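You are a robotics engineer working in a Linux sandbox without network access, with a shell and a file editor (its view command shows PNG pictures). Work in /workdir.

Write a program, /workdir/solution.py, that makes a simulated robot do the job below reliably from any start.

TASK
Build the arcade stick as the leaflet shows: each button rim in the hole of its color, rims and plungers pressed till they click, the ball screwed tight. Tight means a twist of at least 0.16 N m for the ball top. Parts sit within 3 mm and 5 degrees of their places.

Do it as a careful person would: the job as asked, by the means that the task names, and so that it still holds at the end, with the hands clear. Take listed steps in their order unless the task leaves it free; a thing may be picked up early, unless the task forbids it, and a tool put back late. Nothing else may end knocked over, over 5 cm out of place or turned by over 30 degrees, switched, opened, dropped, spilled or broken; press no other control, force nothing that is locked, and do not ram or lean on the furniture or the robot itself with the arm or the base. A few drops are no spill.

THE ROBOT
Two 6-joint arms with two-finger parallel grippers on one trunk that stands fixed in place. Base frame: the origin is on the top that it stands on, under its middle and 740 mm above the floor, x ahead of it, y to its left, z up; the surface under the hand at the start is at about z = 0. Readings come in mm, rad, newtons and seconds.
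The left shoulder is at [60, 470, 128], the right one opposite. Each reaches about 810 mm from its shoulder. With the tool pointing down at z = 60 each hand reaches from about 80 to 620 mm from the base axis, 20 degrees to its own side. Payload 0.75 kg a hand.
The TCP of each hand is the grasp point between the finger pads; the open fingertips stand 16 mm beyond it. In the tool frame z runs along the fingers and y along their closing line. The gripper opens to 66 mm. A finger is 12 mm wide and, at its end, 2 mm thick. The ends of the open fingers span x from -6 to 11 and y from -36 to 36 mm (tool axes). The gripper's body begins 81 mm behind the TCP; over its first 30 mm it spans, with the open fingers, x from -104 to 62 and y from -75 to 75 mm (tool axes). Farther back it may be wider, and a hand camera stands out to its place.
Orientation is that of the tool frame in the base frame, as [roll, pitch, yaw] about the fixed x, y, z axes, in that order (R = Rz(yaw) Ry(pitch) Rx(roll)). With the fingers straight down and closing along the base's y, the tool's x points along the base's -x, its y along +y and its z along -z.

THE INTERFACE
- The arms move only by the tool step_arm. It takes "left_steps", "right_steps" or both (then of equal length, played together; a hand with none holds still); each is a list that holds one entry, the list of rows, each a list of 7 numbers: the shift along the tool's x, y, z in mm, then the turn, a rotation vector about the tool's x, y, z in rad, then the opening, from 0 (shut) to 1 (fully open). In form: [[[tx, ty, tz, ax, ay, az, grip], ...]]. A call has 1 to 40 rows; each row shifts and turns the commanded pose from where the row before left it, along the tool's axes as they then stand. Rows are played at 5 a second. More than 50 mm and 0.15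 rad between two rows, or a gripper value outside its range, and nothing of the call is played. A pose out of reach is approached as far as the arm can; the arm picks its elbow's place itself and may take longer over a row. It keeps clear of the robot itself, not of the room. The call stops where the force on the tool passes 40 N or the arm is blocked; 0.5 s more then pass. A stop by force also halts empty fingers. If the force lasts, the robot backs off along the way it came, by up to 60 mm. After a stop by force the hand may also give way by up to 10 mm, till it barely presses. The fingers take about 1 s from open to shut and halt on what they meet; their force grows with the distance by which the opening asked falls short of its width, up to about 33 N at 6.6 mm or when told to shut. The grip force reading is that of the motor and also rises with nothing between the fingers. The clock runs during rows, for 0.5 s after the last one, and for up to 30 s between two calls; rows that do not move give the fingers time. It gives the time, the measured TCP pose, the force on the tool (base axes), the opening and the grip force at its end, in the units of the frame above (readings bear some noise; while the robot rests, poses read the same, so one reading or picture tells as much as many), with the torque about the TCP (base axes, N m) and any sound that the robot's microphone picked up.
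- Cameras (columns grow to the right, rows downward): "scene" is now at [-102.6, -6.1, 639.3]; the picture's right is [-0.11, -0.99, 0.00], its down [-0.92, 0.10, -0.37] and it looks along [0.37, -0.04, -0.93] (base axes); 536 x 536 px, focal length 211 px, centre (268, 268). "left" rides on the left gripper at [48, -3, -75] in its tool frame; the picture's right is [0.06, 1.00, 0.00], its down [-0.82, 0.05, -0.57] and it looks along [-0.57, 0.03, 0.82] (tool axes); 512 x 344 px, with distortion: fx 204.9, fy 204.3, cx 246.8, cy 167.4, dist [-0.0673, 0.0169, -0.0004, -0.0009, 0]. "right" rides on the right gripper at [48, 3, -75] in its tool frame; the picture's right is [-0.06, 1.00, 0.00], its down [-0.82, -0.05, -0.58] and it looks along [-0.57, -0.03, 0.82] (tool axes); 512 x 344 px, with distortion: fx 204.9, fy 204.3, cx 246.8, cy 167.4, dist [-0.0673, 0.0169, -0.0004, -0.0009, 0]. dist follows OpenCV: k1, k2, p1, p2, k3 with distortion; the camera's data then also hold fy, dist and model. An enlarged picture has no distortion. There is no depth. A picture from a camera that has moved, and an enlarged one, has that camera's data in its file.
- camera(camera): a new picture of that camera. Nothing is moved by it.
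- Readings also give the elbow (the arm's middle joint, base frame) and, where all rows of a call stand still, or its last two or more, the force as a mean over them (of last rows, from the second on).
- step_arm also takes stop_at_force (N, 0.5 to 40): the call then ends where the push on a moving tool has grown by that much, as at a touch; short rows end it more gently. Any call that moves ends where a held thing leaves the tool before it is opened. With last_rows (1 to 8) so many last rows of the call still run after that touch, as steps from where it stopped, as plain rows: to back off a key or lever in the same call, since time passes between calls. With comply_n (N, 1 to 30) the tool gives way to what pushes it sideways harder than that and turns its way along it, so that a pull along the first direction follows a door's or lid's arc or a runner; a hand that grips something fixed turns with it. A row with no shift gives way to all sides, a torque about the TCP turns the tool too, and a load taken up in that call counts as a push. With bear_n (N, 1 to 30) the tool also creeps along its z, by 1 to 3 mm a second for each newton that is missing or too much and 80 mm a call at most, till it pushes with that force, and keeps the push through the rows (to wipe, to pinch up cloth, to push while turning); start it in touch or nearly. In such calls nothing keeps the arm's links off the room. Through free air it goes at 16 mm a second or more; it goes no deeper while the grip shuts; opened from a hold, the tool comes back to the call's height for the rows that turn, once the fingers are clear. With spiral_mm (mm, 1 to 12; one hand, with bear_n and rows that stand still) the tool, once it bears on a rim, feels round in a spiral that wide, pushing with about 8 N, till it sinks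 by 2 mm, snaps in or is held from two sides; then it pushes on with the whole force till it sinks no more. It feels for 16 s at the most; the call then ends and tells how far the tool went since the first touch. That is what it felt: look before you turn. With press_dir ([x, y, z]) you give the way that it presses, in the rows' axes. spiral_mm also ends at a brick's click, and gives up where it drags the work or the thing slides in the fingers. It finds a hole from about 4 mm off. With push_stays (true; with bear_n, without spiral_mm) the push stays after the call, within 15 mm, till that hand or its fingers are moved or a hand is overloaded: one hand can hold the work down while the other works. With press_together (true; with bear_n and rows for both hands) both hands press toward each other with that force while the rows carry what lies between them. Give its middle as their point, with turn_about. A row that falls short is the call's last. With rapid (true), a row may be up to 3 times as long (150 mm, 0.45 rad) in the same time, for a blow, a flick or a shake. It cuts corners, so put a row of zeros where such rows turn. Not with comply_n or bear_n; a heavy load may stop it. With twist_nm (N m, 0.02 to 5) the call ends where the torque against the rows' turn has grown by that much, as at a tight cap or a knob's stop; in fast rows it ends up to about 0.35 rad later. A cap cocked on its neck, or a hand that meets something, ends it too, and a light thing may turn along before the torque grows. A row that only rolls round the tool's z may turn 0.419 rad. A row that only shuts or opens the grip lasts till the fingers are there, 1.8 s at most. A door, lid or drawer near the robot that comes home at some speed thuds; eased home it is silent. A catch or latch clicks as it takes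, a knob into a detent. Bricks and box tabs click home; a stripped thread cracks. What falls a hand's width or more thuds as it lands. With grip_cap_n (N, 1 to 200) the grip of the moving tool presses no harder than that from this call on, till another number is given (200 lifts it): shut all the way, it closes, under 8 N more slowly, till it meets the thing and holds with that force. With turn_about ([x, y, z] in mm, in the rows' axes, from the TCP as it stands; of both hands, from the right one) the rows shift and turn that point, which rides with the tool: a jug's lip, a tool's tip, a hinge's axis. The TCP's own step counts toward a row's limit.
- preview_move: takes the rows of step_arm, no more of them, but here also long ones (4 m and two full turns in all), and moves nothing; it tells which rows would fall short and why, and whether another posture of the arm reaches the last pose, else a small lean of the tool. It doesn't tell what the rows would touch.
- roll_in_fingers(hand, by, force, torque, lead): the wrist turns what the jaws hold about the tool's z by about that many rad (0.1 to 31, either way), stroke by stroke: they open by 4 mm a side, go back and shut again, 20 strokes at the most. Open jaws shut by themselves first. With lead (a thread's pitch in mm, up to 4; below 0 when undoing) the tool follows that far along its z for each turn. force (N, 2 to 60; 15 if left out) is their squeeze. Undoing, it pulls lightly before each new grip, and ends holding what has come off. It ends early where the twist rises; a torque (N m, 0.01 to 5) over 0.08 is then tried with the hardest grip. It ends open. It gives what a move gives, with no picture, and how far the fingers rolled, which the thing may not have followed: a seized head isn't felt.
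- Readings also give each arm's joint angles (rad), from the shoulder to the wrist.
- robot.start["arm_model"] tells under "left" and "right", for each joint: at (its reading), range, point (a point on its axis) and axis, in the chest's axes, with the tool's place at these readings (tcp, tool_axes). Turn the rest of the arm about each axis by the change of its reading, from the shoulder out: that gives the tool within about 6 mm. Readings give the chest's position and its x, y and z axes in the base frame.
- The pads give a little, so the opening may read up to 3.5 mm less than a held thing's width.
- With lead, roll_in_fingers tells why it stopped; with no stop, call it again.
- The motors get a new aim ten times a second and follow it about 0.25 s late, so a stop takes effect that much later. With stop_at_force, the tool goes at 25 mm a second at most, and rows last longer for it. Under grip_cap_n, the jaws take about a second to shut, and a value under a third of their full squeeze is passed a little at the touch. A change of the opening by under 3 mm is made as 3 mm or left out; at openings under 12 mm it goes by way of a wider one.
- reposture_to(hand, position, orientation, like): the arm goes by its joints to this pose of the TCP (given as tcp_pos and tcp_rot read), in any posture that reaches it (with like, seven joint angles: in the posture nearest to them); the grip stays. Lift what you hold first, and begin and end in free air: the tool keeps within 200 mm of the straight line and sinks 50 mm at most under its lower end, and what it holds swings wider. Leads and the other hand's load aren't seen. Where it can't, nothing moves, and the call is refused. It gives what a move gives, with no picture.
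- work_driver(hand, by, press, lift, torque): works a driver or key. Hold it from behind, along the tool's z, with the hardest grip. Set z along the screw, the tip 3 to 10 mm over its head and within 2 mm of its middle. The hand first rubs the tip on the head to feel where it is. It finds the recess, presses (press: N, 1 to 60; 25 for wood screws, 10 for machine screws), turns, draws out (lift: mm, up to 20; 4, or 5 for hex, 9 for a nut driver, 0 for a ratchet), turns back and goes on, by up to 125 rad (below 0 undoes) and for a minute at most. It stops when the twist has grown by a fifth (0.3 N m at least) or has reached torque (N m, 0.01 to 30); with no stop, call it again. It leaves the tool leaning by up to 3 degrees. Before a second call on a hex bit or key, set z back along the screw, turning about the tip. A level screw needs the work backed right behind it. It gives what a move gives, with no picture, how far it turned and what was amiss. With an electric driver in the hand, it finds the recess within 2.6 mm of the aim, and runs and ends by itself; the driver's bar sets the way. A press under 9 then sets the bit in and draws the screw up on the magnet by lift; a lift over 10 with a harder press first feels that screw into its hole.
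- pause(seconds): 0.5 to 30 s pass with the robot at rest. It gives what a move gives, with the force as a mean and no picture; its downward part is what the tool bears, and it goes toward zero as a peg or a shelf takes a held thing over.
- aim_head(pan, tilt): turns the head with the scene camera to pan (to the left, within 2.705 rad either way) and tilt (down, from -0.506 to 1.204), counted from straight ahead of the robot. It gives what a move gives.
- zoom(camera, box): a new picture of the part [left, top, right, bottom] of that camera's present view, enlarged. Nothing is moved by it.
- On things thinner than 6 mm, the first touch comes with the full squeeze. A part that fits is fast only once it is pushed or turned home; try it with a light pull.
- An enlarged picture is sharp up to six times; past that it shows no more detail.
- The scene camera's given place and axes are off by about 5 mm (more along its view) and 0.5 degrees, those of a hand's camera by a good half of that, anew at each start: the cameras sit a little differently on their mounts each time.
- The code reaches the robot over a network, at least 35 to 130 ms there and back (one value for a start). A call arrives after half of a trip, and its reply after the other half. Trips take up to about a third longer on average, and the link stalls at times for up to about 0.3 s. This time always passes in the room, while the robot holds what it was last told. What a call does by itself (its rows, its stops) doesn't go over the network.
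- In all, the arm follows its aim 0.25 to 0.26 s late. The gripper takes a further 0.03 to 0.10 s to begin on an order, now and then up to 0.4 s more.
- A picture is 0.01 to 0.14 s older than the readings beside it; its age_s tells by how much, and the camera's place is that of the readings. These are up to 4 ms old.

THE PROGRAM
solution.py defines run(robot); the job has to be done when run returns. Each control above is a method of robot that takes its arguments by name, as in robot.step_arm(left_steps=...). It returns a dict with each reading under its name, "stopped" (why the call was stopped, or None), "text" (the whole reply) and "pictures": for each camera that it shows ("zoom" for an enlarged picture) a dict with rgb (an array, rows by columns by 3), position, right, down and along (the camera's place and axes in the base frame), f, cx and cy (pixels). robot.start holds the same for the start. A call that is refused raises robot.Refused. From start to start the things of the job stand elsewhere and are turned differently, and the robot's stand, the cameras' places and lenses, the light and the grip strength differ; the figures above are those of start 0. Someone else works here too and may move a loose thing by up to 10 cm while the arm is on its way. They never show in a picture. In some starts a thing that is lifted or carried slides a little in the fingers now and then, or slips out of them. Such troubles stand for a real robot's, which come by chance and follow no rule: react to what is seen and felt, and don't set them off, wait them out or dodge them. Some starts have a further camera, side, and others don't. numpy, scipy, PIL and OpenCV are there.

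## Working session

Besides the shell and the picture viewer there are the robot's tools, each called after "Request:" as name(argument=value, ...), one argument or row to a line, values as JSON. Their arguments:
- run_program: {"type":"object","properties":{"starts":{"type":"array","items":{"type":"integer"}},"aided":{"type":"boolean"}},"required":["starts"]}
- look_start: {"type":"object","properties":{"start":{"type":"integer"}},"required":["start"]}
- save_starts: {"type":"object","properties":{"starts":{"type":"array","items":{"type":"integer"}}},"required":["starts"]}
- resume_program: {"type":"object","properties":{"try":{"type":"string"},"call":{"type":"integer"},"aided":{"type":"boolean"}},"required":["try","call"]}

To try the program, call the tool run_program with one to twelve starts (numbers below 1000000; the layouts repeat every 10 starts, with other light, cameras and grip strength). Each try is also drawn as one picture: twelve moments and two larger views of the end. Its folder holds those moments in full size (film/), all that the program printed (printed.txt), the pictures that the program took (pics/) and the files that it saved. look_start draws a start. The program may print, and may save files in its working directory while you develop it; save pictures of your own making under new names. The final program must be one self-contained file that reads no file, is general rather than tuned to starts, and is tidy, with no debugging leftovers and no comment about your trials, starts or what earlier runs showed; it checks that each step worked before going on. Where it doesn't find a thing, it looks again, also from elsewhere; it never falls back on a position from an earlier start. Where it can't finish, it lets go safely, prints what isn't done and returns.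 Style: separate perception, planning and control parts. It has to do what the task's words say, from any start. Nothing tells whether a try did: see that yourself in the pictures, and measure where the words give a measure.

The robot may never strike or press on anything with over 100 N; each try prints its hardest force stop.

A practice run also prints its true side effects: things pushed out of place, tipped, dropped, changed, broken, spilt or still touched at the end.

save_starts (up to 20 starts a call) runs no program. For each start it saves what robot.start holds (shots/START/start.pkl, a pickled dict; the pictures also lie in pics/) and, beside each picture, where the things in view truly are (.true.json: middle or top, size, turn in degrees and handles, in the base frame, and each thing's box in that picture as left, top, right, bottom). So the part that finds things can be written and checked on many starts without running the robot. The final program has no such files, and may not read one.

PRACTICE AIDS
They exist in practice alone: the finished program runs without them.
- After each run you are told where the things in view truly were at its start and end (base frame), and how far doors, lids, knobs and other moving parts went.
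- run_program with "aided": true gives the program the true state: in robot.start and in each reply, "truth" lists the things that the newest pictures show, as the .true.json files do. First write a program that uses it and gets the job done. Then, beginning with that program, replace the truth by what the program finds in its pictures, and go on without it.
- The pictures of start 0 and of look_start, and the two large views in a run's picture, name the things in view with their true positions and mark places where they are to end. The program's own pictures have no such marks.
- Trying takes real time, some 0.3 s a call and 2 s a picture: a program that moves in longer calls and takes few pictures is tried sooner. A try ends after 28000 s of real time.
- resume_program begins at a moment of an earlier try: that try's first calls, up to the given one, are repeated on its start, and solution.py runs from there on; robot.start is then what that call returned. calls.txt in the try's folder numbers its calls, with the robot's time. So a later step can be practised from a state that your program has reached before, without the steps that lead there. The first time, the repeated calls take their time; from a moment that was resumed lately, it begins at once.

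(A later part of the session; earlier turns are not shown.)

```bash
cd /workdir && cat src/q_scout.py src/r_job.py src/z_run.py
```

```text
class Scout:
    """Takes the hands around the table, and finds out with their cameras what is where."""

    def __init__(self, robot):
        self.robot = robot
        self.hands = [Hand(robot, side) for side in ("left", "right")]
        self.arms = [hand.arm for hand in self.hands]
        self.bench = None

    def room(self, without=None):
        return self.bench.room([arm.foot for arm in self.arms], without)

    @staticmethod
    def berth(hand):
        return pose(hand.arm.foot + [290, 0, 200], facing(0))

    def park(self, hand):
        if np.linalg.norm(hand.tool[:3, 3] - self.berth(hand)[:3, 3]) > 40:
            self.move(hand, self.berth(hand))

    def move(self, hand, goal):
        hand.anchor()
        local = [BODY_POINTS, finger_points(max(hand.gap, hand.width))]
        local += [hand.held.points[::3]] if hand.held else []
        route = plan_route(hand.arm, self.room(), np.vstack(local), hand.tool, goal)
        if route is None or not hand.follow(route):
            raise Trouble(f"the {hand.side} hand did not get to its goal")

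    def travel(self, hand, goal):
        """Moves a hand through free air, with the other one out of its way."""
        self.park(self.hands[1 - self.hands.index(hand)])
        self.move(hand, goal)

    def spot_case(self):
        """Roughly where the case stands, as the head sees it with both hands out of the way."""
        view = View(self.robot.camera(camera="scene")["pictures"]["scene"])
        return search_case(view, (270, 0), 260, np.radians(np.arange(0, 360, 2)))[0]

    def sight_case(self, hand, tool, case, margin):
        """A view of the whole case, its pose in that view, and whether the two fit well."""
        self.travel(hand, tool)
        hand.play([hand.command] * 2)
        view = hand.look(case_corners(case, margin))
        yaws = azimuth(case[:3, 0]) + np.radians(np.arange(-10, 11, 2))
        seen, _ = search_case(view, case[:2, 3], 60, yaws)
        seen, count = fit_case(view, seen, 15, 0.08, slacks=(6, 5, 4, 3, 2, 1.5, 1, 1))
        return view, seen, count > 120

    def calibrate(self, hand):
        """Looks at the case from several postures, and fits the arm's errors to what it sees."""
        case, sightings, misses = self.bench.case, [], []
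        hand.arm.errors = 0 * hand.arm.errors
        for tool in calibration_poses(hand.arm, self.room(), case, 8):
            view, seen, good = self.sight_case(hand, tool, case, 10 if len(sightings) < 2 else -10)
            if good:
                pixels, owners = trace_circles(view, seen, 1.0)
                sightings.append((view.reading, view.rays(pixels) @ view.camera[:3, :3], owners))
                misses = hand.arm.calibrate(case, sightings)
        if len(misses) < 4 or max(misses) > 0.6:
            raise Trouble(f"the {hand.side} hand's views of the case do not agree")

    def get_bearings(self):
        """Finds the case, and calibrates both arms on it."""
        if self.bench:
            self.clear_view()
        self.bench = Bench(self.spot_case())
        for hand in self.hands:
            self.calibrate(hand)
        if self.case_has_moved():
            raise Trouble("the case was moved")

    def clear_view(self):
        for hand in self.hands:
            self.park(hand)

    def case_has_moved(self):
        """Whether the head sees the case elsewhere than it is thought to be; then notes where."""
        self.clear_view()
        case = self.spot_case()
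        moved = np.abs(case_corners(case) - case_corners(self.bench.case)).max() > 12
        if moved:
            self.bench.case = case
        return moved

    def refind_case(self):
        """Looks for the case anew: with the head, then with a hand."""
        self.case_has_moved()
        case = self.bench.case
        for hand in sorted(self.hands, key=lambda hand: abs(hand.arm.foot[1] - case[1, 3])):
            for tool in calibration_poses(hand.arm, self.room(), case, 3):
                _, seen, good = self.sight_case(hand, tool, case, 10)
                if good:
                    return self.bench.move_case(seen)
        raise Trouble("the case was not found")

    def scan(self, hand, colors):
        """One look around: a closer look at each patch that may be a part, and the bare table."""
        view = hand.look()
        labels = label_pixels(view)
        for color in colors:
            for point in self.bench.suspects(view, labels, color):
                kinds = [kind for kind in KINDS if kind.color == color]
                part = recognize(hand.look_at(point, 34), kinds, point, 0.0)
                if part:
                    self.bench.add(part)
        self.bench.take_in(view, labels)

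    def search(self, weigh, found, least):
        """Looks around from the poses that show most of what is still wanted, till found() or till
        no pose shows as much as `least`.  weigh(points) tells how much each is wanted at first."""
        points, room = search_points(self.bench), self.room()
        blinds = self.bench.room([arm.foot for arm in self.arms], guess=False)
        wanted = weigh(points)
        options = [(hand, *lookouts(hand.arm, hand.lens, room, blinds, points))
                   for hand in self.hands]
        last = self.hands[1]
        while not found():
            choices = []
            for hand, tools, sights in options:
                away = np.linalg.norm(tools[:, :3, 3] - hand.tool[:3, 3], axis=1)
                worth = (sights @ wanted) / (1 + away / 900 + 0.7 * (hand is not last))
                k = np.argmax(worth)
                choices.append((worth[k], hand, tools[k], sights[k]))
            worth, last, tool, sight = max(choices, key=lambda choice: choice[0])
            if worth < least:
                return False
            wanted = np.where(sight, 0.08 * wanted, wanted)
            last.gap = last.SPAN
            self.travel(last, tool)
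            last.play([last.command])
            missing = {kind.color for kind in self.bench.missing()}
            self.scan(last, [color for color in SEARCH_ORDER if color in missing])
        return True

    def hunt(self, kind, near):
        """Looks for a part that is not where it was, beginning around that place."""
        def weigh(points):
            return 0.02 + np.exp(-np.sum((points - near)[:, :2] ** 2, axis=1) / 130 ** 2)

        return self.search(weigh, lambda: kind not in self.bench.missing(), 0.05)

    def see_case(self, view):
        """The case as a close view shows it.  The bench follows where it has moved."""
        case, count = fit_case(view, self.bench.case, slacks=(4.5, 3, 2, 1))
        if count < 40:
            raise CaseLost("the case is not where it was")
        self.bench.move_case(case)
        return case

    def survey(self):
        bench = self.bench
        self.search(lambda points: 1.0 - bench.on_case(points), lambda: False, 9)
        bench.place_leaflet()
        self.search(lambda points: 1.0 - bench.on_case(points) - 0.9 * bench.is_bare(points),
                    lambda: not bench.missing(), 0.5)


class Job:
    """Works through the steps of the leaflet."""

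    def __init__(self, robot):
        self.robot = robot
        self.scout = Scout(robot)
        self.last_seen = np.array([250.0, 0.0, 0.0])
        self.placed_by = None   # the hand that has put the present part in its place, still loose

    @property
    def bench(self):
        return self.scout.bench

    def hand_of(self, arm):
        return self.scout.hands[self.scout.arms.index(arm)]

    def planner(self, without=None):
        return Planner(self.scout.arms, self.bench, without)

    def choose(self, step):
        """The best first move among the parts that would do for a step."""
        if step.kind in self.bench.missing() and not self.scout.hunt(step.kind, self.last_seen):
            raise Trouble(f"no {step.kind.name} was found")
        moves = [self.planner(part).next_move(part, step)
                 for part in self.bench.loose if part.kind is step.kind]
        if not any(moves):
            raise Trouble(f"no hand can bring the {step.kind.name} to its place")
        return min(filter(None, moves), key=lambda move: move.cost)

    def pick(self, hand, move):
        """Looks at a part from close by, and takes it; False if it lies otherwise than planned."""
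        part, kind = move.part, move.part.kind
        hand.gap = min(opening_for(kind), hand.SPAN)
        self.scout.travel(hand, hand.arm.over(move.pick, HOVER))
        hand.approach(move.pick, [HOVER - 12])
        view = hand.look_at(part.middle, kind.radius + 18)
        seen = recognize(view, [kind], part.middle, self.bench.level_under(part.middle))
        self.bench.loose.remove(part)
        self.last_seen = part.middle
        if seen is None:
            raise Trouble(f"the {kind.name} is not where it was")
        if kind.either_way and seen.frame[:3, 2] @ part.frame[:3, 2] < 0:
            seen = seen.flipped()
        if (np.linalg.norm(seen.middle - part.middle) > 12
                or seen.frame[:3, 2] @ part.frame[:3, 2] < 0.95):
            self.bench.add(seen)
            return False
        spin = turn_onto(part.frame[:3, 2], seen.frame[:3, 2])
        grip = pose(seen.middle - spin @ part.middle, spin) @ move.pick
        hand.approach(grip, (26, 14, 6, 0))
        hand.set_gap(0)
        if not hand.holds(kind):
            raise Trouble(f"the fingers missed the {kind.name}")
        frame = inverse(hand.tool) @ seen.frame
        hand.held = Part(kind, along_axis(frame[:3, 3] * [1, 0, 1], frame[:3, 2] * [1, 0, 1]))
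        hand.rise(HOVER)
        return True

    def see_held(self, hand):
        """Measures how the part sits in the fingers."""
        kind, tool, load = hand.held.kind, hand.tool, hand.load
        if hand.width < 2 * kind.radius - 7:
            raise Trouble(f"the {kind.name} slipped out")
        view = hand.look_at(load.middle, kind.radius + 12)
        x, y, z = tool[:3, :3].T
        fits = []
        for slid in (1, 2.5, 5):
            freedom = freedom_of(load, [2 * slid * x, 0.8 * y, 1.5 * slid * z],
                                 [0.05 * slid * y] * (kind is not BALL), apply(tool, PINCH))
            fits.append(fit_part(view, load, freedom, 1 + 3 * slid))
            if fits[-1][1] > 0.8:
                break
        part, share = max(fits, key=lambda fit: fit[1])
        if share > 0.55:
            hand.held = Part(kind, inverse(tool) @ part.frame)
        return share > 0.55

    def see_placed(self, hand, step):
        """The case, and how high above its seat the step's part sits in it."""
        view = hand.look_at(self.bench.seated(step, 10).middle, 50)
        case = self.scout.see_case(view)
        guess = self.bench.seated(step, step.drop / 2, case)
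        part, share = fit_part(view, guess, freedom_of(guess, np.diag([0.4, 0.4, 4]), [], UP), 5)
        return case, apply(inverse(case), part.frame[:3, 3])[2] - step.seat[2], share

    def line_up(self, hand, step, near):
        """Brings the held part down to just over its place; gives the pose that would seat it."""
        for heights in ((16, 8), (4, 1.5)):
            if not self.see_held(hand):
                raise Trouble(f"the {step.kind.name} is not seen well in the fingers")
            mouth = self.bench.seated(step, step.entry).frame[:3, 3]
            case = self.scout.see_case(hand.look_at(mouth, 60))
            entry = hand.carrying(self.bench.seated(step, step.entry, case), near)
            if entry[:3, 2] @ near[:3, 2] < 0.96:
                raise Trouble(f"the {step.kind.name} has tipped in the fingers")
            hand.approach(entry, heights)
        return raised(entry, -step.entry)

    def insert(self, hand, step, move):
        """Leads the held part into its place, as far as it goes without force."""
        hover = step.entry - step.drop + 42
        self.scout.travel(hand, hand.arm.over(move.place, hover))
        for _ in range(3):
            hand.approach(move.place, [hover - 14])
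            seat = self.line_up(hand, step, move.place)
            if step.kind is BALL:
                if hand.sink(seat, 4) < step.drop + 1.3:
                    return
            elif hand.sink(raised(seat, step.entry - 7), 6) < 2:
                hand.sink(raised(seat, step.drop), 6, stride=max(3, (step.entry - 7) / 6))
                return
            hand.relax()
            hand.rise(move.place[2, 3] + hover - hand.tool[2, 3])
            hand.anchor()
        raise Trouble(f"the {step.kind.name} does not go into its place")

    def release(self, hand, spare):
        part = hand.load
        hand.set_gap(opening_for(part.kind, spare))
        hand.held = None
        self.last_seen = part.middle
        hand.rise(HOVER)
        return part

    def set_down(self, hand, move):
        self.scout.travel(hand, hand.arm.over(move.place, HOVER))
        self.see_held(hand)
        tool = hand.carrying(move.goal, move.place)
        hand.approach(tool, (36, 20, 10, 4))
        hand.sink(raised(tool, -8), 3.5)
        self.bench.add(self.release(hand, 16))

    def press(self, hand, step):
        """Presses with the fingertips on a part that sits in its place, till it clicks."""
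        gap = 0 if step.kind.band else 2 * step.kind.radius - 7.5
        top = self.bench.seated(step, step.kind.height).frame[:3, 3]
        arm, tool = self.planner().fingertip_press(top, gap, hand.arm, hand.tool)
        if arm is None:
            raise Trouble(f"the fingertips do not reach the {step.kind.name}")
        hand = self.hand_of(arm)
        hand.gap, snaps = gap, hand.snaps
        self.scout.travel(hand, hand.arm.over(tool, 38))
        hand.approach(tool, [26])
        case, height, share = self.see_placed(hand, step)
        tool = pose(self.bench.seated(step, step.kind.height, case).frame[:3, 3] - top) @ tool
        hand.approach(tool, (14, 8, 4))
        hand.sink(raised(tool, -8), 55, stride=4)
        hand.relax()
        hand.rise(40)
        if hand.snaps == snaps:
            raise Trouble(f"the {step.kind.name} did not click")

    def grip_ball(self, hand, step):
        """From above, takes hold of the ball where it sits on the shaft."""
        hand.anchor()
        case, height, share = self.see_placed(hand, step)
        centre = apply(self.bench.seated(step, height, case).frame, UP * BALL_CENTRE)
        axes = turn_onto(hand.tool[:3, 2], -case[:3, 2]) @ hand.tool[:3, :3]
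        hand.approach(pose(centre - axes @ BALL_GRIP, axes), (12, 5, 0))
        hand.set_gap(0)
        if not hand.holds(BALL):
            raise Trouble("the fingers missed the ball")

    def screw(self, hand, step):
        """Turns the held ball down its thread stroke by stroke, and then tight."""
        gap = opening_for(BALL, 12)
        low, high = self.planner().roll_range(hand.arm, hand.tool, gap)
        for _ in range(int(75 / max(high - low, 1))):
            stopped = not hand.roll(high - hand.angles[-1], 0.2, twist_nm=0.12)
            hand.set_gap(gap)
            hand.roll(low - hand.angles[-1])
            hand.rise(24)
            self.grip_ball(hand, step)
            if stopped and hand.tighten():
                hand.set_gap(gap, relax=False)
                hand.rise(30)
                return
        raise Trouble("the ball does not get tight")

    def place(self, step):
        """Makes one move with a part for the step: into its place, or to a stop on the way."""
        move = self.choose(step)
        hand = self.hand_of(move.arm)
        if not self.pick(hand, move):
            return False
        if not move.final:
            self.set_down(hand, move)
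            return False
        snaps = hand.snaps
        self.insert(hand, step, move)
        self.placed_by = hand
        if step.kind is BALL:
            hand.held = None
            self.screw(hand, step)
        else:
            self.release(hand, 8)
        if step.where == "on the shaft":
            self.see_placed(hand, step)
        elif hand.snaps == snaps:
            self.press(hand, step)
        return True

    def advance(self, step):
        """Does what the step needs next; tells if it is done."""
        if self.placed_by is None:
            return self.place(step)
        self.press(self.placed_by, step)
        return True

    def free_hands(self):
        """Takes the hands up from what they touch, and sets down what they hold."""
        for hand in self.scout.hands:
            hand.play([hand.command] * 2)
            if hand.held and hand.width < 2 * hand.held.kind.radius - 7:
                self.last_seen, hand.held = hand.load.middle, None
            if not hand.held and hand.gap < hand.width + 4:
                hand.set_gap(hand.width + 12)
            hand.relax()
            hand.rise(np.clip(150 - hand.tool[2, 3], 0, HOVER))

    def put_down_all(self):
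        for hand in self.scout.hands:
            move = hand.held and self.planner().putting_down(hand.arm, hand.held, hand.tool)
            if move:
                self.set_down(hand, move)

    def do(self, step):
        trouble = None
        for _ in range(12):
            try:
                if trouble:
                    self.free_hands()
                    if isinstance(trouble, CaseLost):
                        self.scout.refind_case()
                    self.put_down_all()
                    trouble = None
                if self.advance(step):
                    self.bench.done.append(step)
                    self.placed_by = None
                    return
            except (Trouble, self.robot.Refused) as error:
                trouble = error
                print(f"{step}: {trouble}")
        raise Trouble("too many tries")

    def work(self):
        for tries_left in (2, 1, 0):
            try:
                self.scout.get_bearings()
                self.scout.survey()
                break
            except (Trouble, self.robot.Refused):
                if not tries_left:
                    raise
        for step in STEPS:
            self.do(step)
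            print(f"{step}: done")

    def leave(self):
        with suppress(Trouble, self.robot.Refused):
            self.free_hands()
            self.put_down_all()
            self.scout.clear_view()


def run(robot):
    job = Job(robot)
    try:
        job.work()
    except (Trouble, robot.Refused) as trouble:
        done = job.bench.done if job.bench else []
        print(f"Stopped: {trouble}.  Not done:")
        print("\n".join(f"  {step}" for step in STEPS if step not in done))
    job.leave()
```

```bash
cd /workdir && cat src/f_bench.py src/e_find.py
```

```text
BARRED = 1000.0


class Heights:
    """How high things stand on the table, on a grid."""

    CELL, CORNER, SHAPE = 2.0, np.array([-250.0, -800.0]), (525, 800)

    def __init__(self):
        self.map = np.zeros(self.SHAPE, np.float32)
        self.grown = {}

    @classmethod
    def cells(cls, points):
        return (np.asarray(points)[..., :2] - cls.CORNER) / cls.CELL

    @classmethod
    def places(cls):
        rows, cols = np.indices(cls.SHAPE)
        return np.stack([cls.CORNER[0] + cls.CELL * rows, cls.CORNER[1] + cls.CELL * cols,
                         0.0 * rows], -1)

    def add(self, points, height=None):
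        """Adds a convex thing by points on it."""
        corners = cv2.convexHull(np.round(8 * self.cells(points)[:, ::-1]).astype(np.int32))
        layer = np.zeros_like(self.map)
        cv2.fillConvexPoly(layer, corners, float(height or np.max(points[:, 2])), shift=3)
        np.maximum(self.map, layer, out=self.map)

    def around(self, margin):
        """The map with all things made wider by the margin."""
        steps = round(margin / self.CELL)
        if steps == 0:
            return self.map
        if steps not in self.grown:
            shape = cv2.MORPH_RECT if steps % 5 in (2, 4) else cv2.MORPH_CROSS
            self.grown[steps] = cv2.dilate(self.around((steps - 1) * self.CELL),
                                           cv2.getStructuringElement(shape, (3, 3)))
        return self.grown[steps]

    def gaps(self, points, margin):
        """How far the points are above the widened things."""
        cells = np.clip(np.round(self.cells(points)).astype(int), 0, np.array(self.SHAPE) - 1)
        return points[..., 2] - self.around(margin)[cells[..., 0], cells[..., 1]]

    def crowding(self, tools, local, margins):
        """A cost of these poses for points of the tool: BARRED within the first of the margins
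        (sideways, upward), less within the others."""
        points = local @ tools[:, :3, :3].transpose(0, 2, 1) + tools[:, None, :3, 3]
        return sum(cost * (self.gaps(points, side).min(axis=1) < above)
                   for cost, (side, above) in zip((BARRED, 4, 1), margins))


PLACES = Heights.places()


def case_corners(case, grow=0.0):
    x, y = CASE_HALF + grow
    return apply(case, [(-x, -y, 0), (-x, y, 0), (x, y, 0), (x, -y, 0)])


def leaflet_slices(frame, half):
    """The wedge as a stair of flat slices that encloses it."""
    back, top = LEAFLET_TOP / 18
    return [apply(frame, [(x, y, top * (k + 1)) for x in (back * k, LEAFLET_DEPTH)
                          for y in (-half, half)]) for k in range(18)]


def find_leaflet(evidence):
    """The leaflet's frame: it covers its own width of table, with bare table before and beside."""
    offsets = Heights.CELL * (np.indices((281, 281)).transpose(1, 2, 0) - 140)
    best = (-np.inf, None)
    for yaw in np.radians(np.arange(-30, 31)):
        x, y = np.moveaxis(offsets @ turn(UP * yaw)[:2, :2], -1, 0)
        under = (x > 0) & (x < 60) & (abs(y) < LEAFLET_HALF)
        around = (x > -20) & (x < 60) & (abs(y) < LEAFLET_HALF + 20) & ~under
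        kernel = around / around.sum() - under / under.sum()
        scores = cv2.filter2D(evidence, -1, kernel.astype(np.float32))
        at = np.unravel_index(np.argmax(scores), scores.shape)
        best = max(best, (scores[at], pose(PLACES[at], turn(UP * yaw))), key=lambda fit: fit[0])
    return best[1] if best[0] > 1.0 else None


class Bench:
    """What is known of the table and the things on it."""

    def __init__(self, case):
        self.case, self.leaflet = case, None
        self.loose, self.done = [], []
        self.bare = np.zeros(Heights.SHAPE, bool)
        self.covered = np.zeros(Heights.SHAPE, bool)

    def seated(self, step, above=0.0, case=None):
        case = self.case if case is None else case
        return Part(step.kind, along_axis(apply(case, step.seat + UP * above), case[:3, 2]))

    def move_case(self, case):
        self.case = pose([*case[:2, 3], CASE_TOP], turn(UP * azimuth(case[:3, 0])))

    def parts(self):
        return self.loose + [self.seated(step) for step in self.done]

    def missing(self):
        """The kinds of which the steps need more than are known."""
        return [kind for kind in KINDS if sum(step.kind is kind for step in STEPS)
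                > sum(part.kind is kind for part in self.parts())]

    def add(self, part):
        self.loose = [other for other in self.loose
                      if np.linalg.norm(other.middle - part.middle) > 14] + [part]
        self.covered &= np.linalg.norm(PLACES - part.middle * [1, 1, 0], axis=-1) > (
            part.kind.radius + 9)

    def on_case(self, points):
        return np.all(np.abs(apply(inverse(self.case), points)[..., :2]) < CASE_HALF, axis=-1)

    def level_under(self, point):
        return CASE_TOP if self.on_case(point) else 0.0

    def is_bare(self, points):
        """Whether the table has been seen all around these points."""
        rows, cols = np.round(Heights.cells(points)).astype(int).T
        return cv2.erode(self.bare.astype(np.uint8), disk(8))[rows, cols] > 0

    def room(self, feet=(), without=None, guess=True):
        """The heights of all known things, the robot's own pole and arm bases among them.

        Till the leaflet is found, the guess is a wider one that stands right behind the case."""
        room, corners = Heights(), case_corners(self.case, 2)
        things = [corners, apply(self.case, SHAFT + circle(5, SHAFT_TOP + 1)), circle(60, 700),
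                  *(foot + circle(105, 200) for foot in feet),
                  *(part.points for part in self.parts() if part is not without)]
        if self.leaflet is not None:
            things += leaflet_slices(self.leaflet, LEAFLET_HALF + 4)
        elif guess:
            things += leaflet_slices(pose([corners[:, 0].max(), 0, 0]), LEAFLET_HALF + 70)
        for points in things:
            room.add(points)
        return room

    def clutter(self):
        """Things of unknown shape: where the table was looked at and never seen."""
        clutter = Heights()
        unknown = (self.covered & ~self.bare).astype(np.uint8)
        clutter.map[cv2.morphologyEx(unknown, cv2.MORPH_OPEN, disk(3)) > 0] = 40
        return clutter

    def free_spots(self):
        """Places with bare table all around, on a coarse grid."""
        free = self.bare & (self.room().map == 0)
        space = Heights.CELL * cv2.distanceTransform(free.astype(np.uint8), cv2.DIST_L2, 3)
        return PLACES[::20, ::20][space[::20, ::20] > 40]

    def known_pixels(self, view, with_case):
        known = np.zeros_like(view.hidden)
        things = [part.points for part in self.parts()]
        if with_case:
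            corners = case_corners(self.case)
            things.append(np.linspace(corners, np.roll(corners, 1, axis=0), 12).reshape(-1, 3))
            things[-1] = np.vstack([things[-1], things[-1] * [1, 1, 0]])
        for points in things:
            known |= view.mask(view.silhouette(points), 3)
        return known

    def take_in(self, view, labels):
        """Notes where a view shows bare table, and where something that is not known."""
        pixels = view.project(PLACES)
        seen = view.sees(pixels) & (np.linalg.norm(PLACES - view.camera[:3, 3], axis=-1) < 430)
        table = view.sample(pixels, (labels == LABELS.index("table")).astype(np.float32)) > 0.9
        known = view.sample(pixels, self.known_pixels(view, True)) > 0
        self.bare |= seen & table & ~known
        self.covered |= seen & ~table & ~known

    def place_leaflet(self):
        self.leaflet = find_leaflet(np.where(self.bare, 1, -1.0 * self.covered).astype(np.float32))

    def suspects(self, view, labels, color):
        """Where patches of this color lie on the table that may be parts not yet known."""
        known = self.known_pixels(view, True)
        table = labels == LABELS.index("table")
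        for hull in patches(view, labels, color, 0.8):
            point = view.on_level(centre_of(hull), 12)[0]
            scale = view.scale(point)
            inside = view.mask(hull)
            around = (view.mask(hull, 14 * scale) > inside) & (view.hidden == 0)
            if (np.linalg.norm(point - view.camera[:3, 3]) < 400 and point[2] < view.camera[2, 3]
                    and 9 < np.sqrt(cv2.contourArea(hull)) / scale < 52
                    and view.sees(np.vstack([hull + 2, hull - 2])).all()
                    and known[inside > 0].mean() < 0.5 and table[around].mean() > 0.25):
                yield point


LABELS = [*TINTS, "table", "black", "hidden"]
# The inside of a rim may look red or black, so those colors come last.
SEARCH_ORDER = [*(color for color in TINTS if color != "red"), "red", "black"]


def chroma(hue, sat):
    return sat * np.exp(1j * np.radians(hue))


def label_pixels(view):
    """For each pixel, which of the LABELS it looks like.  Shade deepens the table's color."""
    hue, sat, val = hue_sat_val(cv2.GaussianBlur(view.rgb, (0, 0), 0.7))
    tint = chroma(hue, sat)
    wood = (view.hidden == 0) & (val > 0.25) & (hue_gap(hue, 36) < 12) & (abs(sat - 0.52) < 0.26)
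    table, light = chroma(36, 0.57), 0.65
    if wood.mean() > 0.1:
        table, light = chroma(np.median(hue[wood]), np.median(sat[wood])), np.median(val[wood])
    shaded = table * (1 + 0.7 * ramp(val / light, 1, 0.4))
    misses = [abs(tint - chroma(*own)) for own in TINTS.values()]
    labels = np.argmin([*misses, np.minimum(abs(tint - table), abs(tint - shaded))], axis=0)
    grey = labels == LABELS.index("white")
    labels[val < np.where(grey, 0.5, 0.3) * light] = LABELS.index("black")
    labels[view.hidden > 0] = LABELS.index("hidden")
    return labels


def disk(radius):
    return cv2.getStructuringElement(cv2.MORPH_ELLIPSE, (2 * max(round(radius), 1) + 1,) * 2)


def centre_of(hull):
    moments = cv2.moments(hull)
    return np.array([moments["m10"], moments["m01"]]) / max(moments["m00"], 1e-9)


def patches(view, labels, color, scale):
    """Convex outlines of the patches of one color, at about so many pixels to the mm."""
    mask = (labels == LABELS.index(color)).astype(np.uint8)
    mask = cv2.morphologyEx(mask, cv2.MORPH_OPEN, disk(0.6 * scale))
    mask = cv2.morphologyEx(mask, cv2.MORPH_CLOSE, disk(3 * scale))
    contours, _ = cv2.findContours(mask, cv2.RETR_EXTERNAL, cv2.CHAIN_APPROX_SIMPLE)
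    hulls = [cv2.convexHull(contour)[:, 0].astype(np.float32) + 0.5 for contour in contours]
    return [hull for hull in hulls if cv2.contourArea(hull) > (7 * scale) ** 2]


def overlap(hull, other):
    common = cv2.intersectConvexConvex(hull, other)[0]
    return common / (cv2.contourArea(hull) + cv2.contourArea(other) - common)


def stances(kind, level):
    """The ways in which a part may rest on a level: upright first, then the others."""
    axes = [UP]
    if kind not in (COVER, BALL):
        slope = 0.23 if kind in RIMS.values() else 0.0
        axes += [heading(yaw) + UP * slope for yaw in np.arange(16) * np.pi / 8]
        axes += [] if kind.either_way else [-UP]
    frames = [along_axis(np.zeros(3), axis) for axis in axes]
    return [Part(kind, pose(UP * (level - apply(frame, kind.points)[:, 2].min())) @ frame)
            for frame in frames]


def freedom_of(part, shifts, turns, pivot):
    """Changes of a part's pose: these shifts, and these turns about the pivot."""
    arm = part.frame[:3, 3] - pivot
    return np.array([*(np.r_[shift, 0, 0, 0] for shift in shifts),
                     *(np.r_[np.cross(spin, arm), spin] for spin in turns)])


def freedom_at_rest(part, shift):
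    """The likely changes of the pose of a part that rests on something."""
    axis = part.frame[:3, 2]
    rise = 12.0 if part.kind is COVER else 2.5
    turns = [0.2 * UP, 0.05 * across(axis)[0]] if abs(axis[2]) < 0.95 else []
    return freedom_of(part, np.diag([shift, shift, rise]), turns, part.middle)


def band_contrast(view, part):
    """How much more clearly a plunger's grey band shows at its foot than at its top."""
    eye = apply(inverse(part.frame), view.camera[:3, 3])
    ring = circle(part.kind.radius, 0)
    ring = ring[unit(ring) @ unit(eye - part.kind.middle) > 0.25]
    if len(ring) < 5:
        return 0.0
    band, top = part.kind.band, part.kind.height
    heights = np.array([band, band + 4.5, top - band - 4.5, top - band])
    pixels = view.project(apply(part.frame, ring + heights[:, None, None] * UP))
    shades = np.log(view.sample(pixels)[..., 2] + 20)
    sign = 1 if part.kind is BLACK else -1
    return sign * float(np.median(shades[0] - shades[1]) - np.median(shades[3] - shades[2]))


def right_way_up(view, part):
    """The part, turned end for end where its band or its sameness asks for that."""
    rise = part.frame[2, 2]
    if part.kind.either_way:
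        return part.flipped() if rise < -0.5 else part
    if part.kind.band and band_contrast(view, part) + 0.12 * rise < 0:
        return part.flipped()
    return part


def true_color(view, part):
    """A rim, as the one of its size whose hue it has."""
    if part.kind not in RIMS.values():
        return part
    inside = (view.mask(view.silhouette(part.points)) > 0) & (view.hidden == 0)
    hue, sat, val = (channel[inside] for channel in hue_sat_val(view.rgb))
    mean = np.degrees(np.angle(np.sum(chroma(hue, sat) * val ** 2)))
    alike = [kind for kind in RIMS.values() if kind.radius == part.kind.radius]
    return Part(min(alike, key=lambda kind: hue_gap(mean, TINTS[kind.color][0])), part.frame)


def identify(view, hull, kinds, level):
    """The part that explains a patch best, and a score of up to 1."""
    guesses = []
    for kind in kinds:
        for part in stances(kind, level):
            shift = view.on_level(centre_of(hull), part.middle[2])[0] - part.middle
            guess = Part(kind, pose(shift) @ part.frame)
            guesses.append((overlap(view.silhouette(guess.points), hull), guess))
    guesses.sort(key=lambda guess: -guess[0])
    results = [(None, 0.0)]
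    for rank, (match, guess) in enumerate(guesses):
        rise = guess.frame[2, 2]
        if match > 0.3 and (rank < 4 or abs(rise) > 0.95):
            part, share = fit_part(view, guess, freedom_at_rest(guess, 5), 7)
            match = overlap(view.silhouette(part.points), hull)
            floating = not -7 < part.middle[2] - guess.middle[2] < (20 if part.kind is COVER else 7)
            score = 0.65 * share + 0.3 * match + 0.05 * (rise > 0.95) - 0.3 * floating
            results.append((true_color(view, right_way_up(view, part)), score))
    return max(results, key=lambda result: result[1])


def recognize(view, kinds, point, level):
    """The part of one of these kinds, all of one color, that lies at the point; or None."""
    scale = view.scale(point)
    pixel = tuple(view.project(point).tolist())
    hulls = patches(view, label_pixels(view), kinds[0].color, scale)
    hulls = [hull for hull in hulls if cv2.pointPolygonTest(hull, pixel, True) > -10 * scale]
    if not hulls:
        return None
    part, score = identify(view, max(hulls, key=cv2.contourArea), kinds, level)
    return part if score > 0.66 else None
```

```bash
cd /workdir && cat src/c_view.py src/d_outline.py
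```

```text
# ----------------------------------------------------------------------------------------------
# Perception
# ----------------------------------------------------------------------------------------------

class View:
    """A picture, its lens, and the best known pose of its camera."""

    def __init__(self, picture):
        self.rgb = np.asarray(picture["rgb"])[..., :3].astype(np.float32)
        self.size = np.array(self.rgb.shape[1::-1])
        self.focal = np.array([picture["f"], picture.get("fy") or picture["f"]], float)
        self.centre = np.array([picture["cx"], picture["cy"]], float)
        self.lens = np.array(picture["dist"], float) if "dist" in picture else np.zeros(5)
        axes = np.column_stack([picture[k] for k in ("right", "down", "along")])
        self.camera = pose(picture["position"], Rotation.from_matrix(axes).as_matrix())
        self.hidden = np.zeros(self.rgb.shape[:2], np.uint8)
        self.steps = {}

    def edges(self, blur):
        if blur not in self.steps:
            self.steps[blur] = Edges(self, blur)
        return self.steps[blur]

    def silhouette(self, points):
        return cv2.convexHull(self.project(points).astype(np.float32))[:, 0]

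    def mask(self, hull, grow=0):
        """The pixels in a convex outline, made wider by so many."""
        mask = np.zeros_like(self.hidden)
        corners = np.round(np.clip(hull, -3e4, 3e4) - 0.5).astype(np.int32)
        cv2.fillConvexPoly(mask, corners, 1)
        return cv2.polylines(mask, [corners], True, 1, 2 * int(grow) + 1)

    def project(self, points):
        """Pixels of the points; those behind or far beside the camera land off the picture."""
        local = apply(inverse(self.camera), points)
        xy = local[..., :2] / np.maximum(local[..., 2:], 1e-3)
        x, y = np.moveaxis(np.clip(xy, -2.5, 2.5), -1, 0)
        k1, k2, p1, p2 = self.lens[:4]
        rr = x * x + y * y
        grow = 1 + k1 * rr + k2 * rr * rr
        xy = np.stack([x * grow + 2 * p1 * x * y + p2 * (rr + 2 * x * x),
                       y * grow + p1 * (rr + 2 * y * y) + 2 * p2 * x * y], -1)
        return self.centre + self.focal * xy

    def rays(self, pixels):
        """Directions in the world in which the pixels look."""
        xy = (np.asarray(pixels, float).reshape(-1, 1, 2) - self.centre) / self.focal
        xy = cv2.undistortPointsIter(xy, np.eye(3), self.lens, None, None, (3, 20, 1e-7))[:, 0]
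        return np.column_stack([xy, np.ones(len(xy))]) @ self.camera[:3, :3].T

    def on_level(self, pixels, height):
        rays = self.rays(pixels)
        return self.camera[:3, 3] + rays * ((height - self.camera[2, 3]) / rays[:, 2:])

    def shows(self, pixels, border=1):
        return np.all((pixels > border) & (pixels < self.size - border), axis=-1)

    def sees(self, pixels):
        """Which pixels lie in the picture and off the fingers."""
        cols, rows = np.moveaxis(np.clip(pixels, 0, self.size - 1).astype(int), -1, 0)
        return self.shows(pixels) & (self.hidden[rows, cols] == 0)

    def sample(self, pixels, image=None):
        grid = (pixels - 0.5).astype(np.float32)
        return cv2.remap(self.rgb if image is None else image, grid, None, cv2.INTER_LINEAR,
                         borderMode=cv2.BORDER_REPLICATE)

    def scale(self, point):
        """Pixels to the mm at a point."""
        return self.focal[0] / max(apply(inverse(self.camera), point)[2], 1.0)


def box_around(view, points):
    """The part of the view that shows these points: of its shape, and a sixth of it at least."""
    if points is None:
        return [0, 0, *view.size.tolist()]
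    pixels = np.clip(view.project(points), 0, view.size)
    low, high = pixels.min(axis=0), pixels.max(axis=0)
    size = view.size * np.clip(np.max((high - low) / view.size), 1 / 6, 1)
    corner = np.clip((low + high - size) / 2, 0, view.size - size)
    return np.round(np.r_[corner, corner + size]).astype(int).tolist()


def hue_sat_val(rgb):
    return cv2.split(cv2.cvtColor(rgb.astype(np.float32) / 255, cv2.COLOR_RGB2HSV))


def ramp(x, low, high):
    return np.clip((x - low) / (high - low), 0, 1)


def hue_gap(hue, other):
    return np.abs((hue - other + 180) % 360 - 180)


def ring_kernel(inner, outer):
    span = np.arange(-int(outer) - 1, int(outer) + 2)
    radius = np.hypot(*np.meshgrid(span, span))
    kernel = ramp(radius, inner - 0.5, inner + 0.5) * ramp(radius, outer + 0.5, outer - 0.5)
    return (kernel / kernel.sum()).astype(np.float32)


def search_case(view, middle, reach, yaws):
    """Coarse pose of the case from its colored rings, and how many rings speak for it."""
    cell, pad = 2.0, 75
    count = int(reach / cell) + pad
    xs, ys = np.meshgrid(*[middle[i] + cell * np.arange(-count, count + 1) for i in (0, 1)])
    pixels = view.project(np.stack([xs, ys, np.full_like(xs, CASE_TOP)], -1))
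    hue, sat, val = hue_sat_val(view.sample(pixels) * view.shows(pixels)[..., None])
    votes = {}
    for name in HOLES:
        member = ramp(hue_gap(hue, TINTS[name][0]), 30, 12)
        member *= ramp(sat, 0.1, 0.3) * ramp(val, 0.15, 0.35)
        radius = 19 if name in SMALL else 22
        ring = cv2.filter2D(member, -1, ring_kernel((radius - 6) / cell, (radius - 1) / cell))
        around = cv2.filter2D(member, -1, ring_kernel((radius + 1) / cell, (radius + 6) / cell))
        votes[name] = np.maximum(ring - around, 0)
    best, side = (-1.0, None), 2 * (count - pad) + 1
    for yaw in yaws:
        axes, total = turn(UP * yaw), 0
        for name, xy in HOLES.items():
            col, row = pad + np.round(axes[:2, :2] @ xy / cell).astype(int)
            total = total + votes[name][row:row + side, col:col + side]
        row, col = np.unravel_index(np.argmax(total), total.shape)
        if total[row, col] > best[0]:
            at = row + pad, col + pad
            best = float(total[row, col]), pose([xs[at], ys[at], CASE_TOP], axes)
    return best[1], best[0]


def peak_of(scores):
    """For each row, the place of its highest score, to a fraction of a step."""
    rows = np.arange(len(scores))
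    at = np.clip(np.argmax(scores, axis=1), 1, scores.shape[1] - 2)
    before, top, after = (scores[rows, at + k] for k in (-1, 0, 1))
    inside = (top >= before) & (top >= after)
    bend = np.minimum(before - 2 * top + after, -1e-9)
    return at + np.clip(0.5 * (before - after) / bend, -0.5, 0.5), np.where(inside, top, -np.inf)


def trace_circles(view, case, slack):
    """Pixels on the printed white circles near where they should be, with each one's circle."""
    step = 0.1
    white = view.rgb.min(axis=2)
    found, owners = [], []
    for middle, radius, width in CIRCLES:
        angles = np.linspace(0, 2 * np.pi, int(radius * 2.5), endpoint=False)
        spokes = np.stack([np.cos(angles), np.sin(angles), 0 * angles], -1)
        flank = int((width / 2 + 1.3) / step)
        reach = int(slack / step) + flank + 8
        offsets = step * np.arange(-reach, reach + 1)
        origin = np.r_[middle, 0]
        pixels = view.project(apply(case, origin + spokes[:, None] * (radius + offsets)[:, None]))
        seen = view.shows(pixels).all(axis=1)
        if seen.sum() < 5:
            continue
        profile = view.sample(pixels[seen], white)
        line = cv2.blur(profile, (int(width / step) | 1, 1))[:, flank + 8:-flank - 8]
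        ground = cv2.blur(profile, (11, 1))
        sides = np.maximum(ground[:, 8:-2 * flank - 8], ground[:, 2 * flank + 8:-8])
        at, _ = peak_of(line)
        index = np.arange(len(at)), np.round(at).astype(int)
        good = (line - sides)[index] > np.maximum(10, 0.15 * line[index])
        good &= (at > 1) & (at < line.shape[1] - 2)
        radii = radius + offsets[flank + 8] + step * at[good]
        found.append(view.project(apply(case, origin + spokes[seen][good] * radii[:, None])))
        owners.append(np.tile(np.r_[middle, radius], (good.sum(), 1)))
    if not found:
        return np.zeros((0, 2)), np.zeros((0, 3))
    return np.concatenate(found), np.concatenate(owners)


def circle_misses(camera, rays, owners):
    """How far off their circles these rays of a camera meet the top, in the case's frame."""
    along = rays @ camera[:3, :3].T
    hits = camera[:2, 3] - along[:, :2] * (camera[2, 3] / along[:, 2:])
    return np.linalg.norm(hits - owners[:, :2], axis=1) - owners[:, 2]


def fit_case(view, guess, shift=3.0, tilt=0.02, slacks=(3.5, 2.0, 1.0)):
    """The case's pose as the view sees it, and the number of points that lie on its circles.

    Shift and tilt tell how far off the guess is likely to be."""
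    eye = view.camera[:3, 3]
    spread = np.r_[[shift] * 3, [tilt] * 3]
    case, change, fitting = guess, np.zeros(6), 0
    grain = max(0.06, 0.15 / view.scale(guess[:3, 3]))

    def moved(change):
        return pose(eye + change[:3], turn(change[3:])) @ pose(-eye) @ guess

    for slack in slacks:
        pixels, owners = trace_circles(view, case, slack)
        if len(pixels) < 25:
            return guess, 0
        rays = view.rays(pixels) @ view.camera[:3, :3]

        def misses(change):
            return circle_misses(inverse(moved(change)) @ view.camera, rays, owners)

        soft = max(slack / 5, 1.5 * grain)
        change = robust_fit(misses, change, spread, soft, 3 * grain)
        case = moved(change)
        fitting = int(np.sum(np.abs(misses(change)) < 3.5 * grain))
    return case, fitting


def robust_fit(misses, start, spread, soft, noise, rounds=6):
    """Least squares that heeds misses beyond soft ever less; spread is a prior around zero."""
    x = np.array(start, float)
    for _ in range(rounds):
        now = misses(x)
        slopes = np.column_stack([(misses(x + 1e-3 * step) - now) / 1e-3
                                  for step in np.diag(spread)])
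        weighted = slopes.T / (1 + (now / soft) ** 2) / noise ** 2
        x -= spread * np.linalg.solve(weighted @ slopes + np.eye(len(x)),
                                      weighted @ now + x / spread)
    return x


def hull_of(view, frame, piece):
    """Corners of a convex piece's silhouette: in the part's frame, and in pixels."""
    points = np.concatenate([circle(r, h) for r, h in piece])
    pixels = view.project(apply(frame, points))
    order = cv2.convexHull(pixels.astype(np.float32), returnPoints=False)[:, 0]
    return points[order], pixels[order]


def within(hull, pixels, margin=0.0):
    contour = hull.astype(np.float32)
    return np.array([cv2.pointPolygonTest(contour, (float(u), float(v)), True) > margin
                     for u, v in pixels], bool)


def along_loop(points, pixels, count):
    """Evenly spaced points on a closed line, with the line's normals in the picture."""
    points, pixels = np.vstack([points, points[:1]]), np.vstack([pixels, pixels[:1]])
    sides = np.diff(pixels, axis=0)
    lengths = np.maximum(np.linalg.norm(sides, axis=1), 1e-9)
    run = np.r_[0, np.cumsum(lengths)]
    stations = (np.arange(count) + 0.5) * run[-1] / count
    side = np.searchsorted(run, stations) - 1
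    share = ((stations - run[side]) / lengths[side])[:, None]
    return (points[side] * (1 - share) + points[side + 1] * share,
            sides[side][:, ::-1] * [1, -1] / lengths[side, None])


def outline(view, kind, frame):
    """Points of the part (in its own frame) on the edges that the view should show; normals."""
    hulls = [hull_of(view, frame, piece) for piece in kind.pieces]
    points, normals = [], []
    for k, (corners, pixels) in enumerate(hulls):
        spots, sides = along_loop(corners, pixels, 72)
        keep = np.ones(len(spots), bool)
        for _, other in hulls[:k] + hulls[k + 1:]:
            keep &= ~within(other, view.project(apply(frame, spots)))
        points.append(spots[keep])
        normals.append(sides[keep])
    eye = apply(inverse(frame), view.camera[:3, 3])
    for radius, height, face in kind.creases:
        ring = circle(radius, height)
        spots, sides = along_loop(ring, view.project(apply(frame, ring)), 36)
        facing = np.column_stack([face[0] * spots[:, :2] / radius, np.full(len(spots), face[1])])
        sight = eye - spots
        keep = np.sum(facing * sight, axis=1) > 0.2 * np.linalg.norm(sight, axis=1)
        points.append(spots[keep])
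        normals.append(sides[keep])
    points, normals = np.concatenate(points), np.concatenate(normals)
    keep = view.sees(view.project(apply(frame, points)))
    return points[keep], normals[keep]


OFFSETS = np.arange(-70, 71) * 0.05


class Edges:
    """The color steps in a view."""

    def __init__(self, view, blur):
        self.view = view
        smooth = cv2.GaussianBlur(16 * np.sqrt(view.rgb + 8), (0, 0), blur)
        self.du = cv2.Sobel(smooth, cv2.CV_32F, 1, 0) * (blur / 8)
        self.dv = cv2.Sobel(smooth, cv2.CV_32F, 0, 1) * (blur / 8)

    def strength(self, pixels, normals):
        """How strongly the color steps across, and not along, a line with these normals."""
        du, dv = self.view.sample(pixels, self.du), self.view.sample(pixels, self.dv)
        nu, nv = normals[:, 0, None, None], normals[:, 1, None, None]
        step = np.linalg.norm(du * nu + dv * nv, axis=-1)
        step -= np.linalg.norm(du * nv - dv * nu, axis=-1)
        return np.maximum(step, 0) * self.view.shows(pixels)

    def best_shift(self, pixels, normals, reach):
        """The shift in the picture that lays most of these edge points on edges."""
        span = np.linspace(-reach, reach, 2 * int(min(reach, 22)) + 1)
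        shifts = np.stack(np.meshgrid(span, span), -1).reshape(-1, 2)
        steps = self.strength(pixels[:, None] + shifts, normals)
        score = np.mean(steps / (steps + 4), axis=0)
        score *= 1 - 0.1 * np.sum(shifts ** 2, axis=1) / reach ** 2
        return shifts[np.argmax(score)]

    def crossings(self, pixels, normals, scale):
        """For each point, how clear an edge (0 to 1) crosses its normal at each of the OFFSETS."""
        steps = self.strength(pixels[:, None] + normals[:, None] * scale * OFFSETS[:, None], normals)
        return (steps >= maximum_filter1d(steps, 5)) * ramp(steps, 0.5, 1.5) * steps / (steps + 1.5)


def edge_slopes(view, frame, points, normals, freedom):
    """How many mm each row of freedom moves each edge point along its normal."""
    pixels = view.project(apply(frame, points))
    moves = [view.project(apply(nudge(frame, 1e-3 * row), points)) - pixels for row in freedom]
    return np.sum(np.array(moves) * normals, axis=2).T / (1e-3 * view.scale(frame[:3, 3]))


def best_match(crossings, slopes, start, widths):
    """The change of the pose that lays most edge points on edges, and the share that it lays.

    Many changes are tried, ever closer around the best so far, with ever less tolerance."""
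    dice, best = np.random.default_rng(0), start[None]
    step = OFFSETS[1] - OFFSETS[0]
    for width in widths:
        tolerance = max(0.6 * width, 0.3)
        bump = -(np.arange(-tolerance, tolerance + 0.01, step) / tolerance) ** 2
        table = grey_dilation(crossings, structure=bump[None])
        stiffness = slopes.T @ slopes * len(start) / (len(slopes) * width ** 2) + np.eye(len(start))
        tries = dice.multivariate_normal(0 * start, np.linalg.inv(stiffness), 900)
        tries = np.vstack([best, best[dice.integers(len(best), size=len(tries))] + tries])
        at = np.round(((tries - start) @ slopes.T - OFFSETS[0]) / step).astype(int)
        hits = table[np.arange(len(table)), np.clip(at, 0, len(OFFSETS) - 1)]
        order = np.argsort(0.004 * np.sum(tries ** 2, axis=1) - hits.mean(axis=1))
        best = tries[order[:20]]
    return best.mean(axis=0), float(np.mean(hits[order[0]] > 0.15))


def fit_part(view, part, freedom, reach):
    """Moves a part till its edges lie on those in the view.

    Each row of freedom is a likely change of its pose; reach is how far off it may be, in mm.
    Gives the moved part and the share of its edge points that found their edge."""
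    change, share, scale = np.zeros(len(freedom)), 0.0, view.scale(part.middle)
    for widths in (None, (1.3, 0.8, 0.5, 0.3), (0.8, 0.45, 0.25, 0.12, 0.06)):
        frame = nudge(part.frame, change @ freedom)
        points, normals = outline(view, part.kind, frame)
        if len(points) < 15:
            return part, 0.0
        pixels = view.project(apply(frame, points))
        slopes = edge_slopes(view, frame, points, normals, freedom)
        if widths:
            crossings = view.edges(1).crossings(pixels, normals, scale)
            change, share = best_match(crossings, slopes, change, widths)
        else:
            rough = view.edges(max(1, round(reach * scale / 22)))
            shifts = normals @ rough.best_shift(pixels, normals, reach * scale) / scale
            change = np.linalg.solve(slopes.T @ slopes + 8 * np.eye(len(change)), slopes.T @ shifts)
    return Part(part.kind, nudge(part.frame, change @ freedom)), share
```

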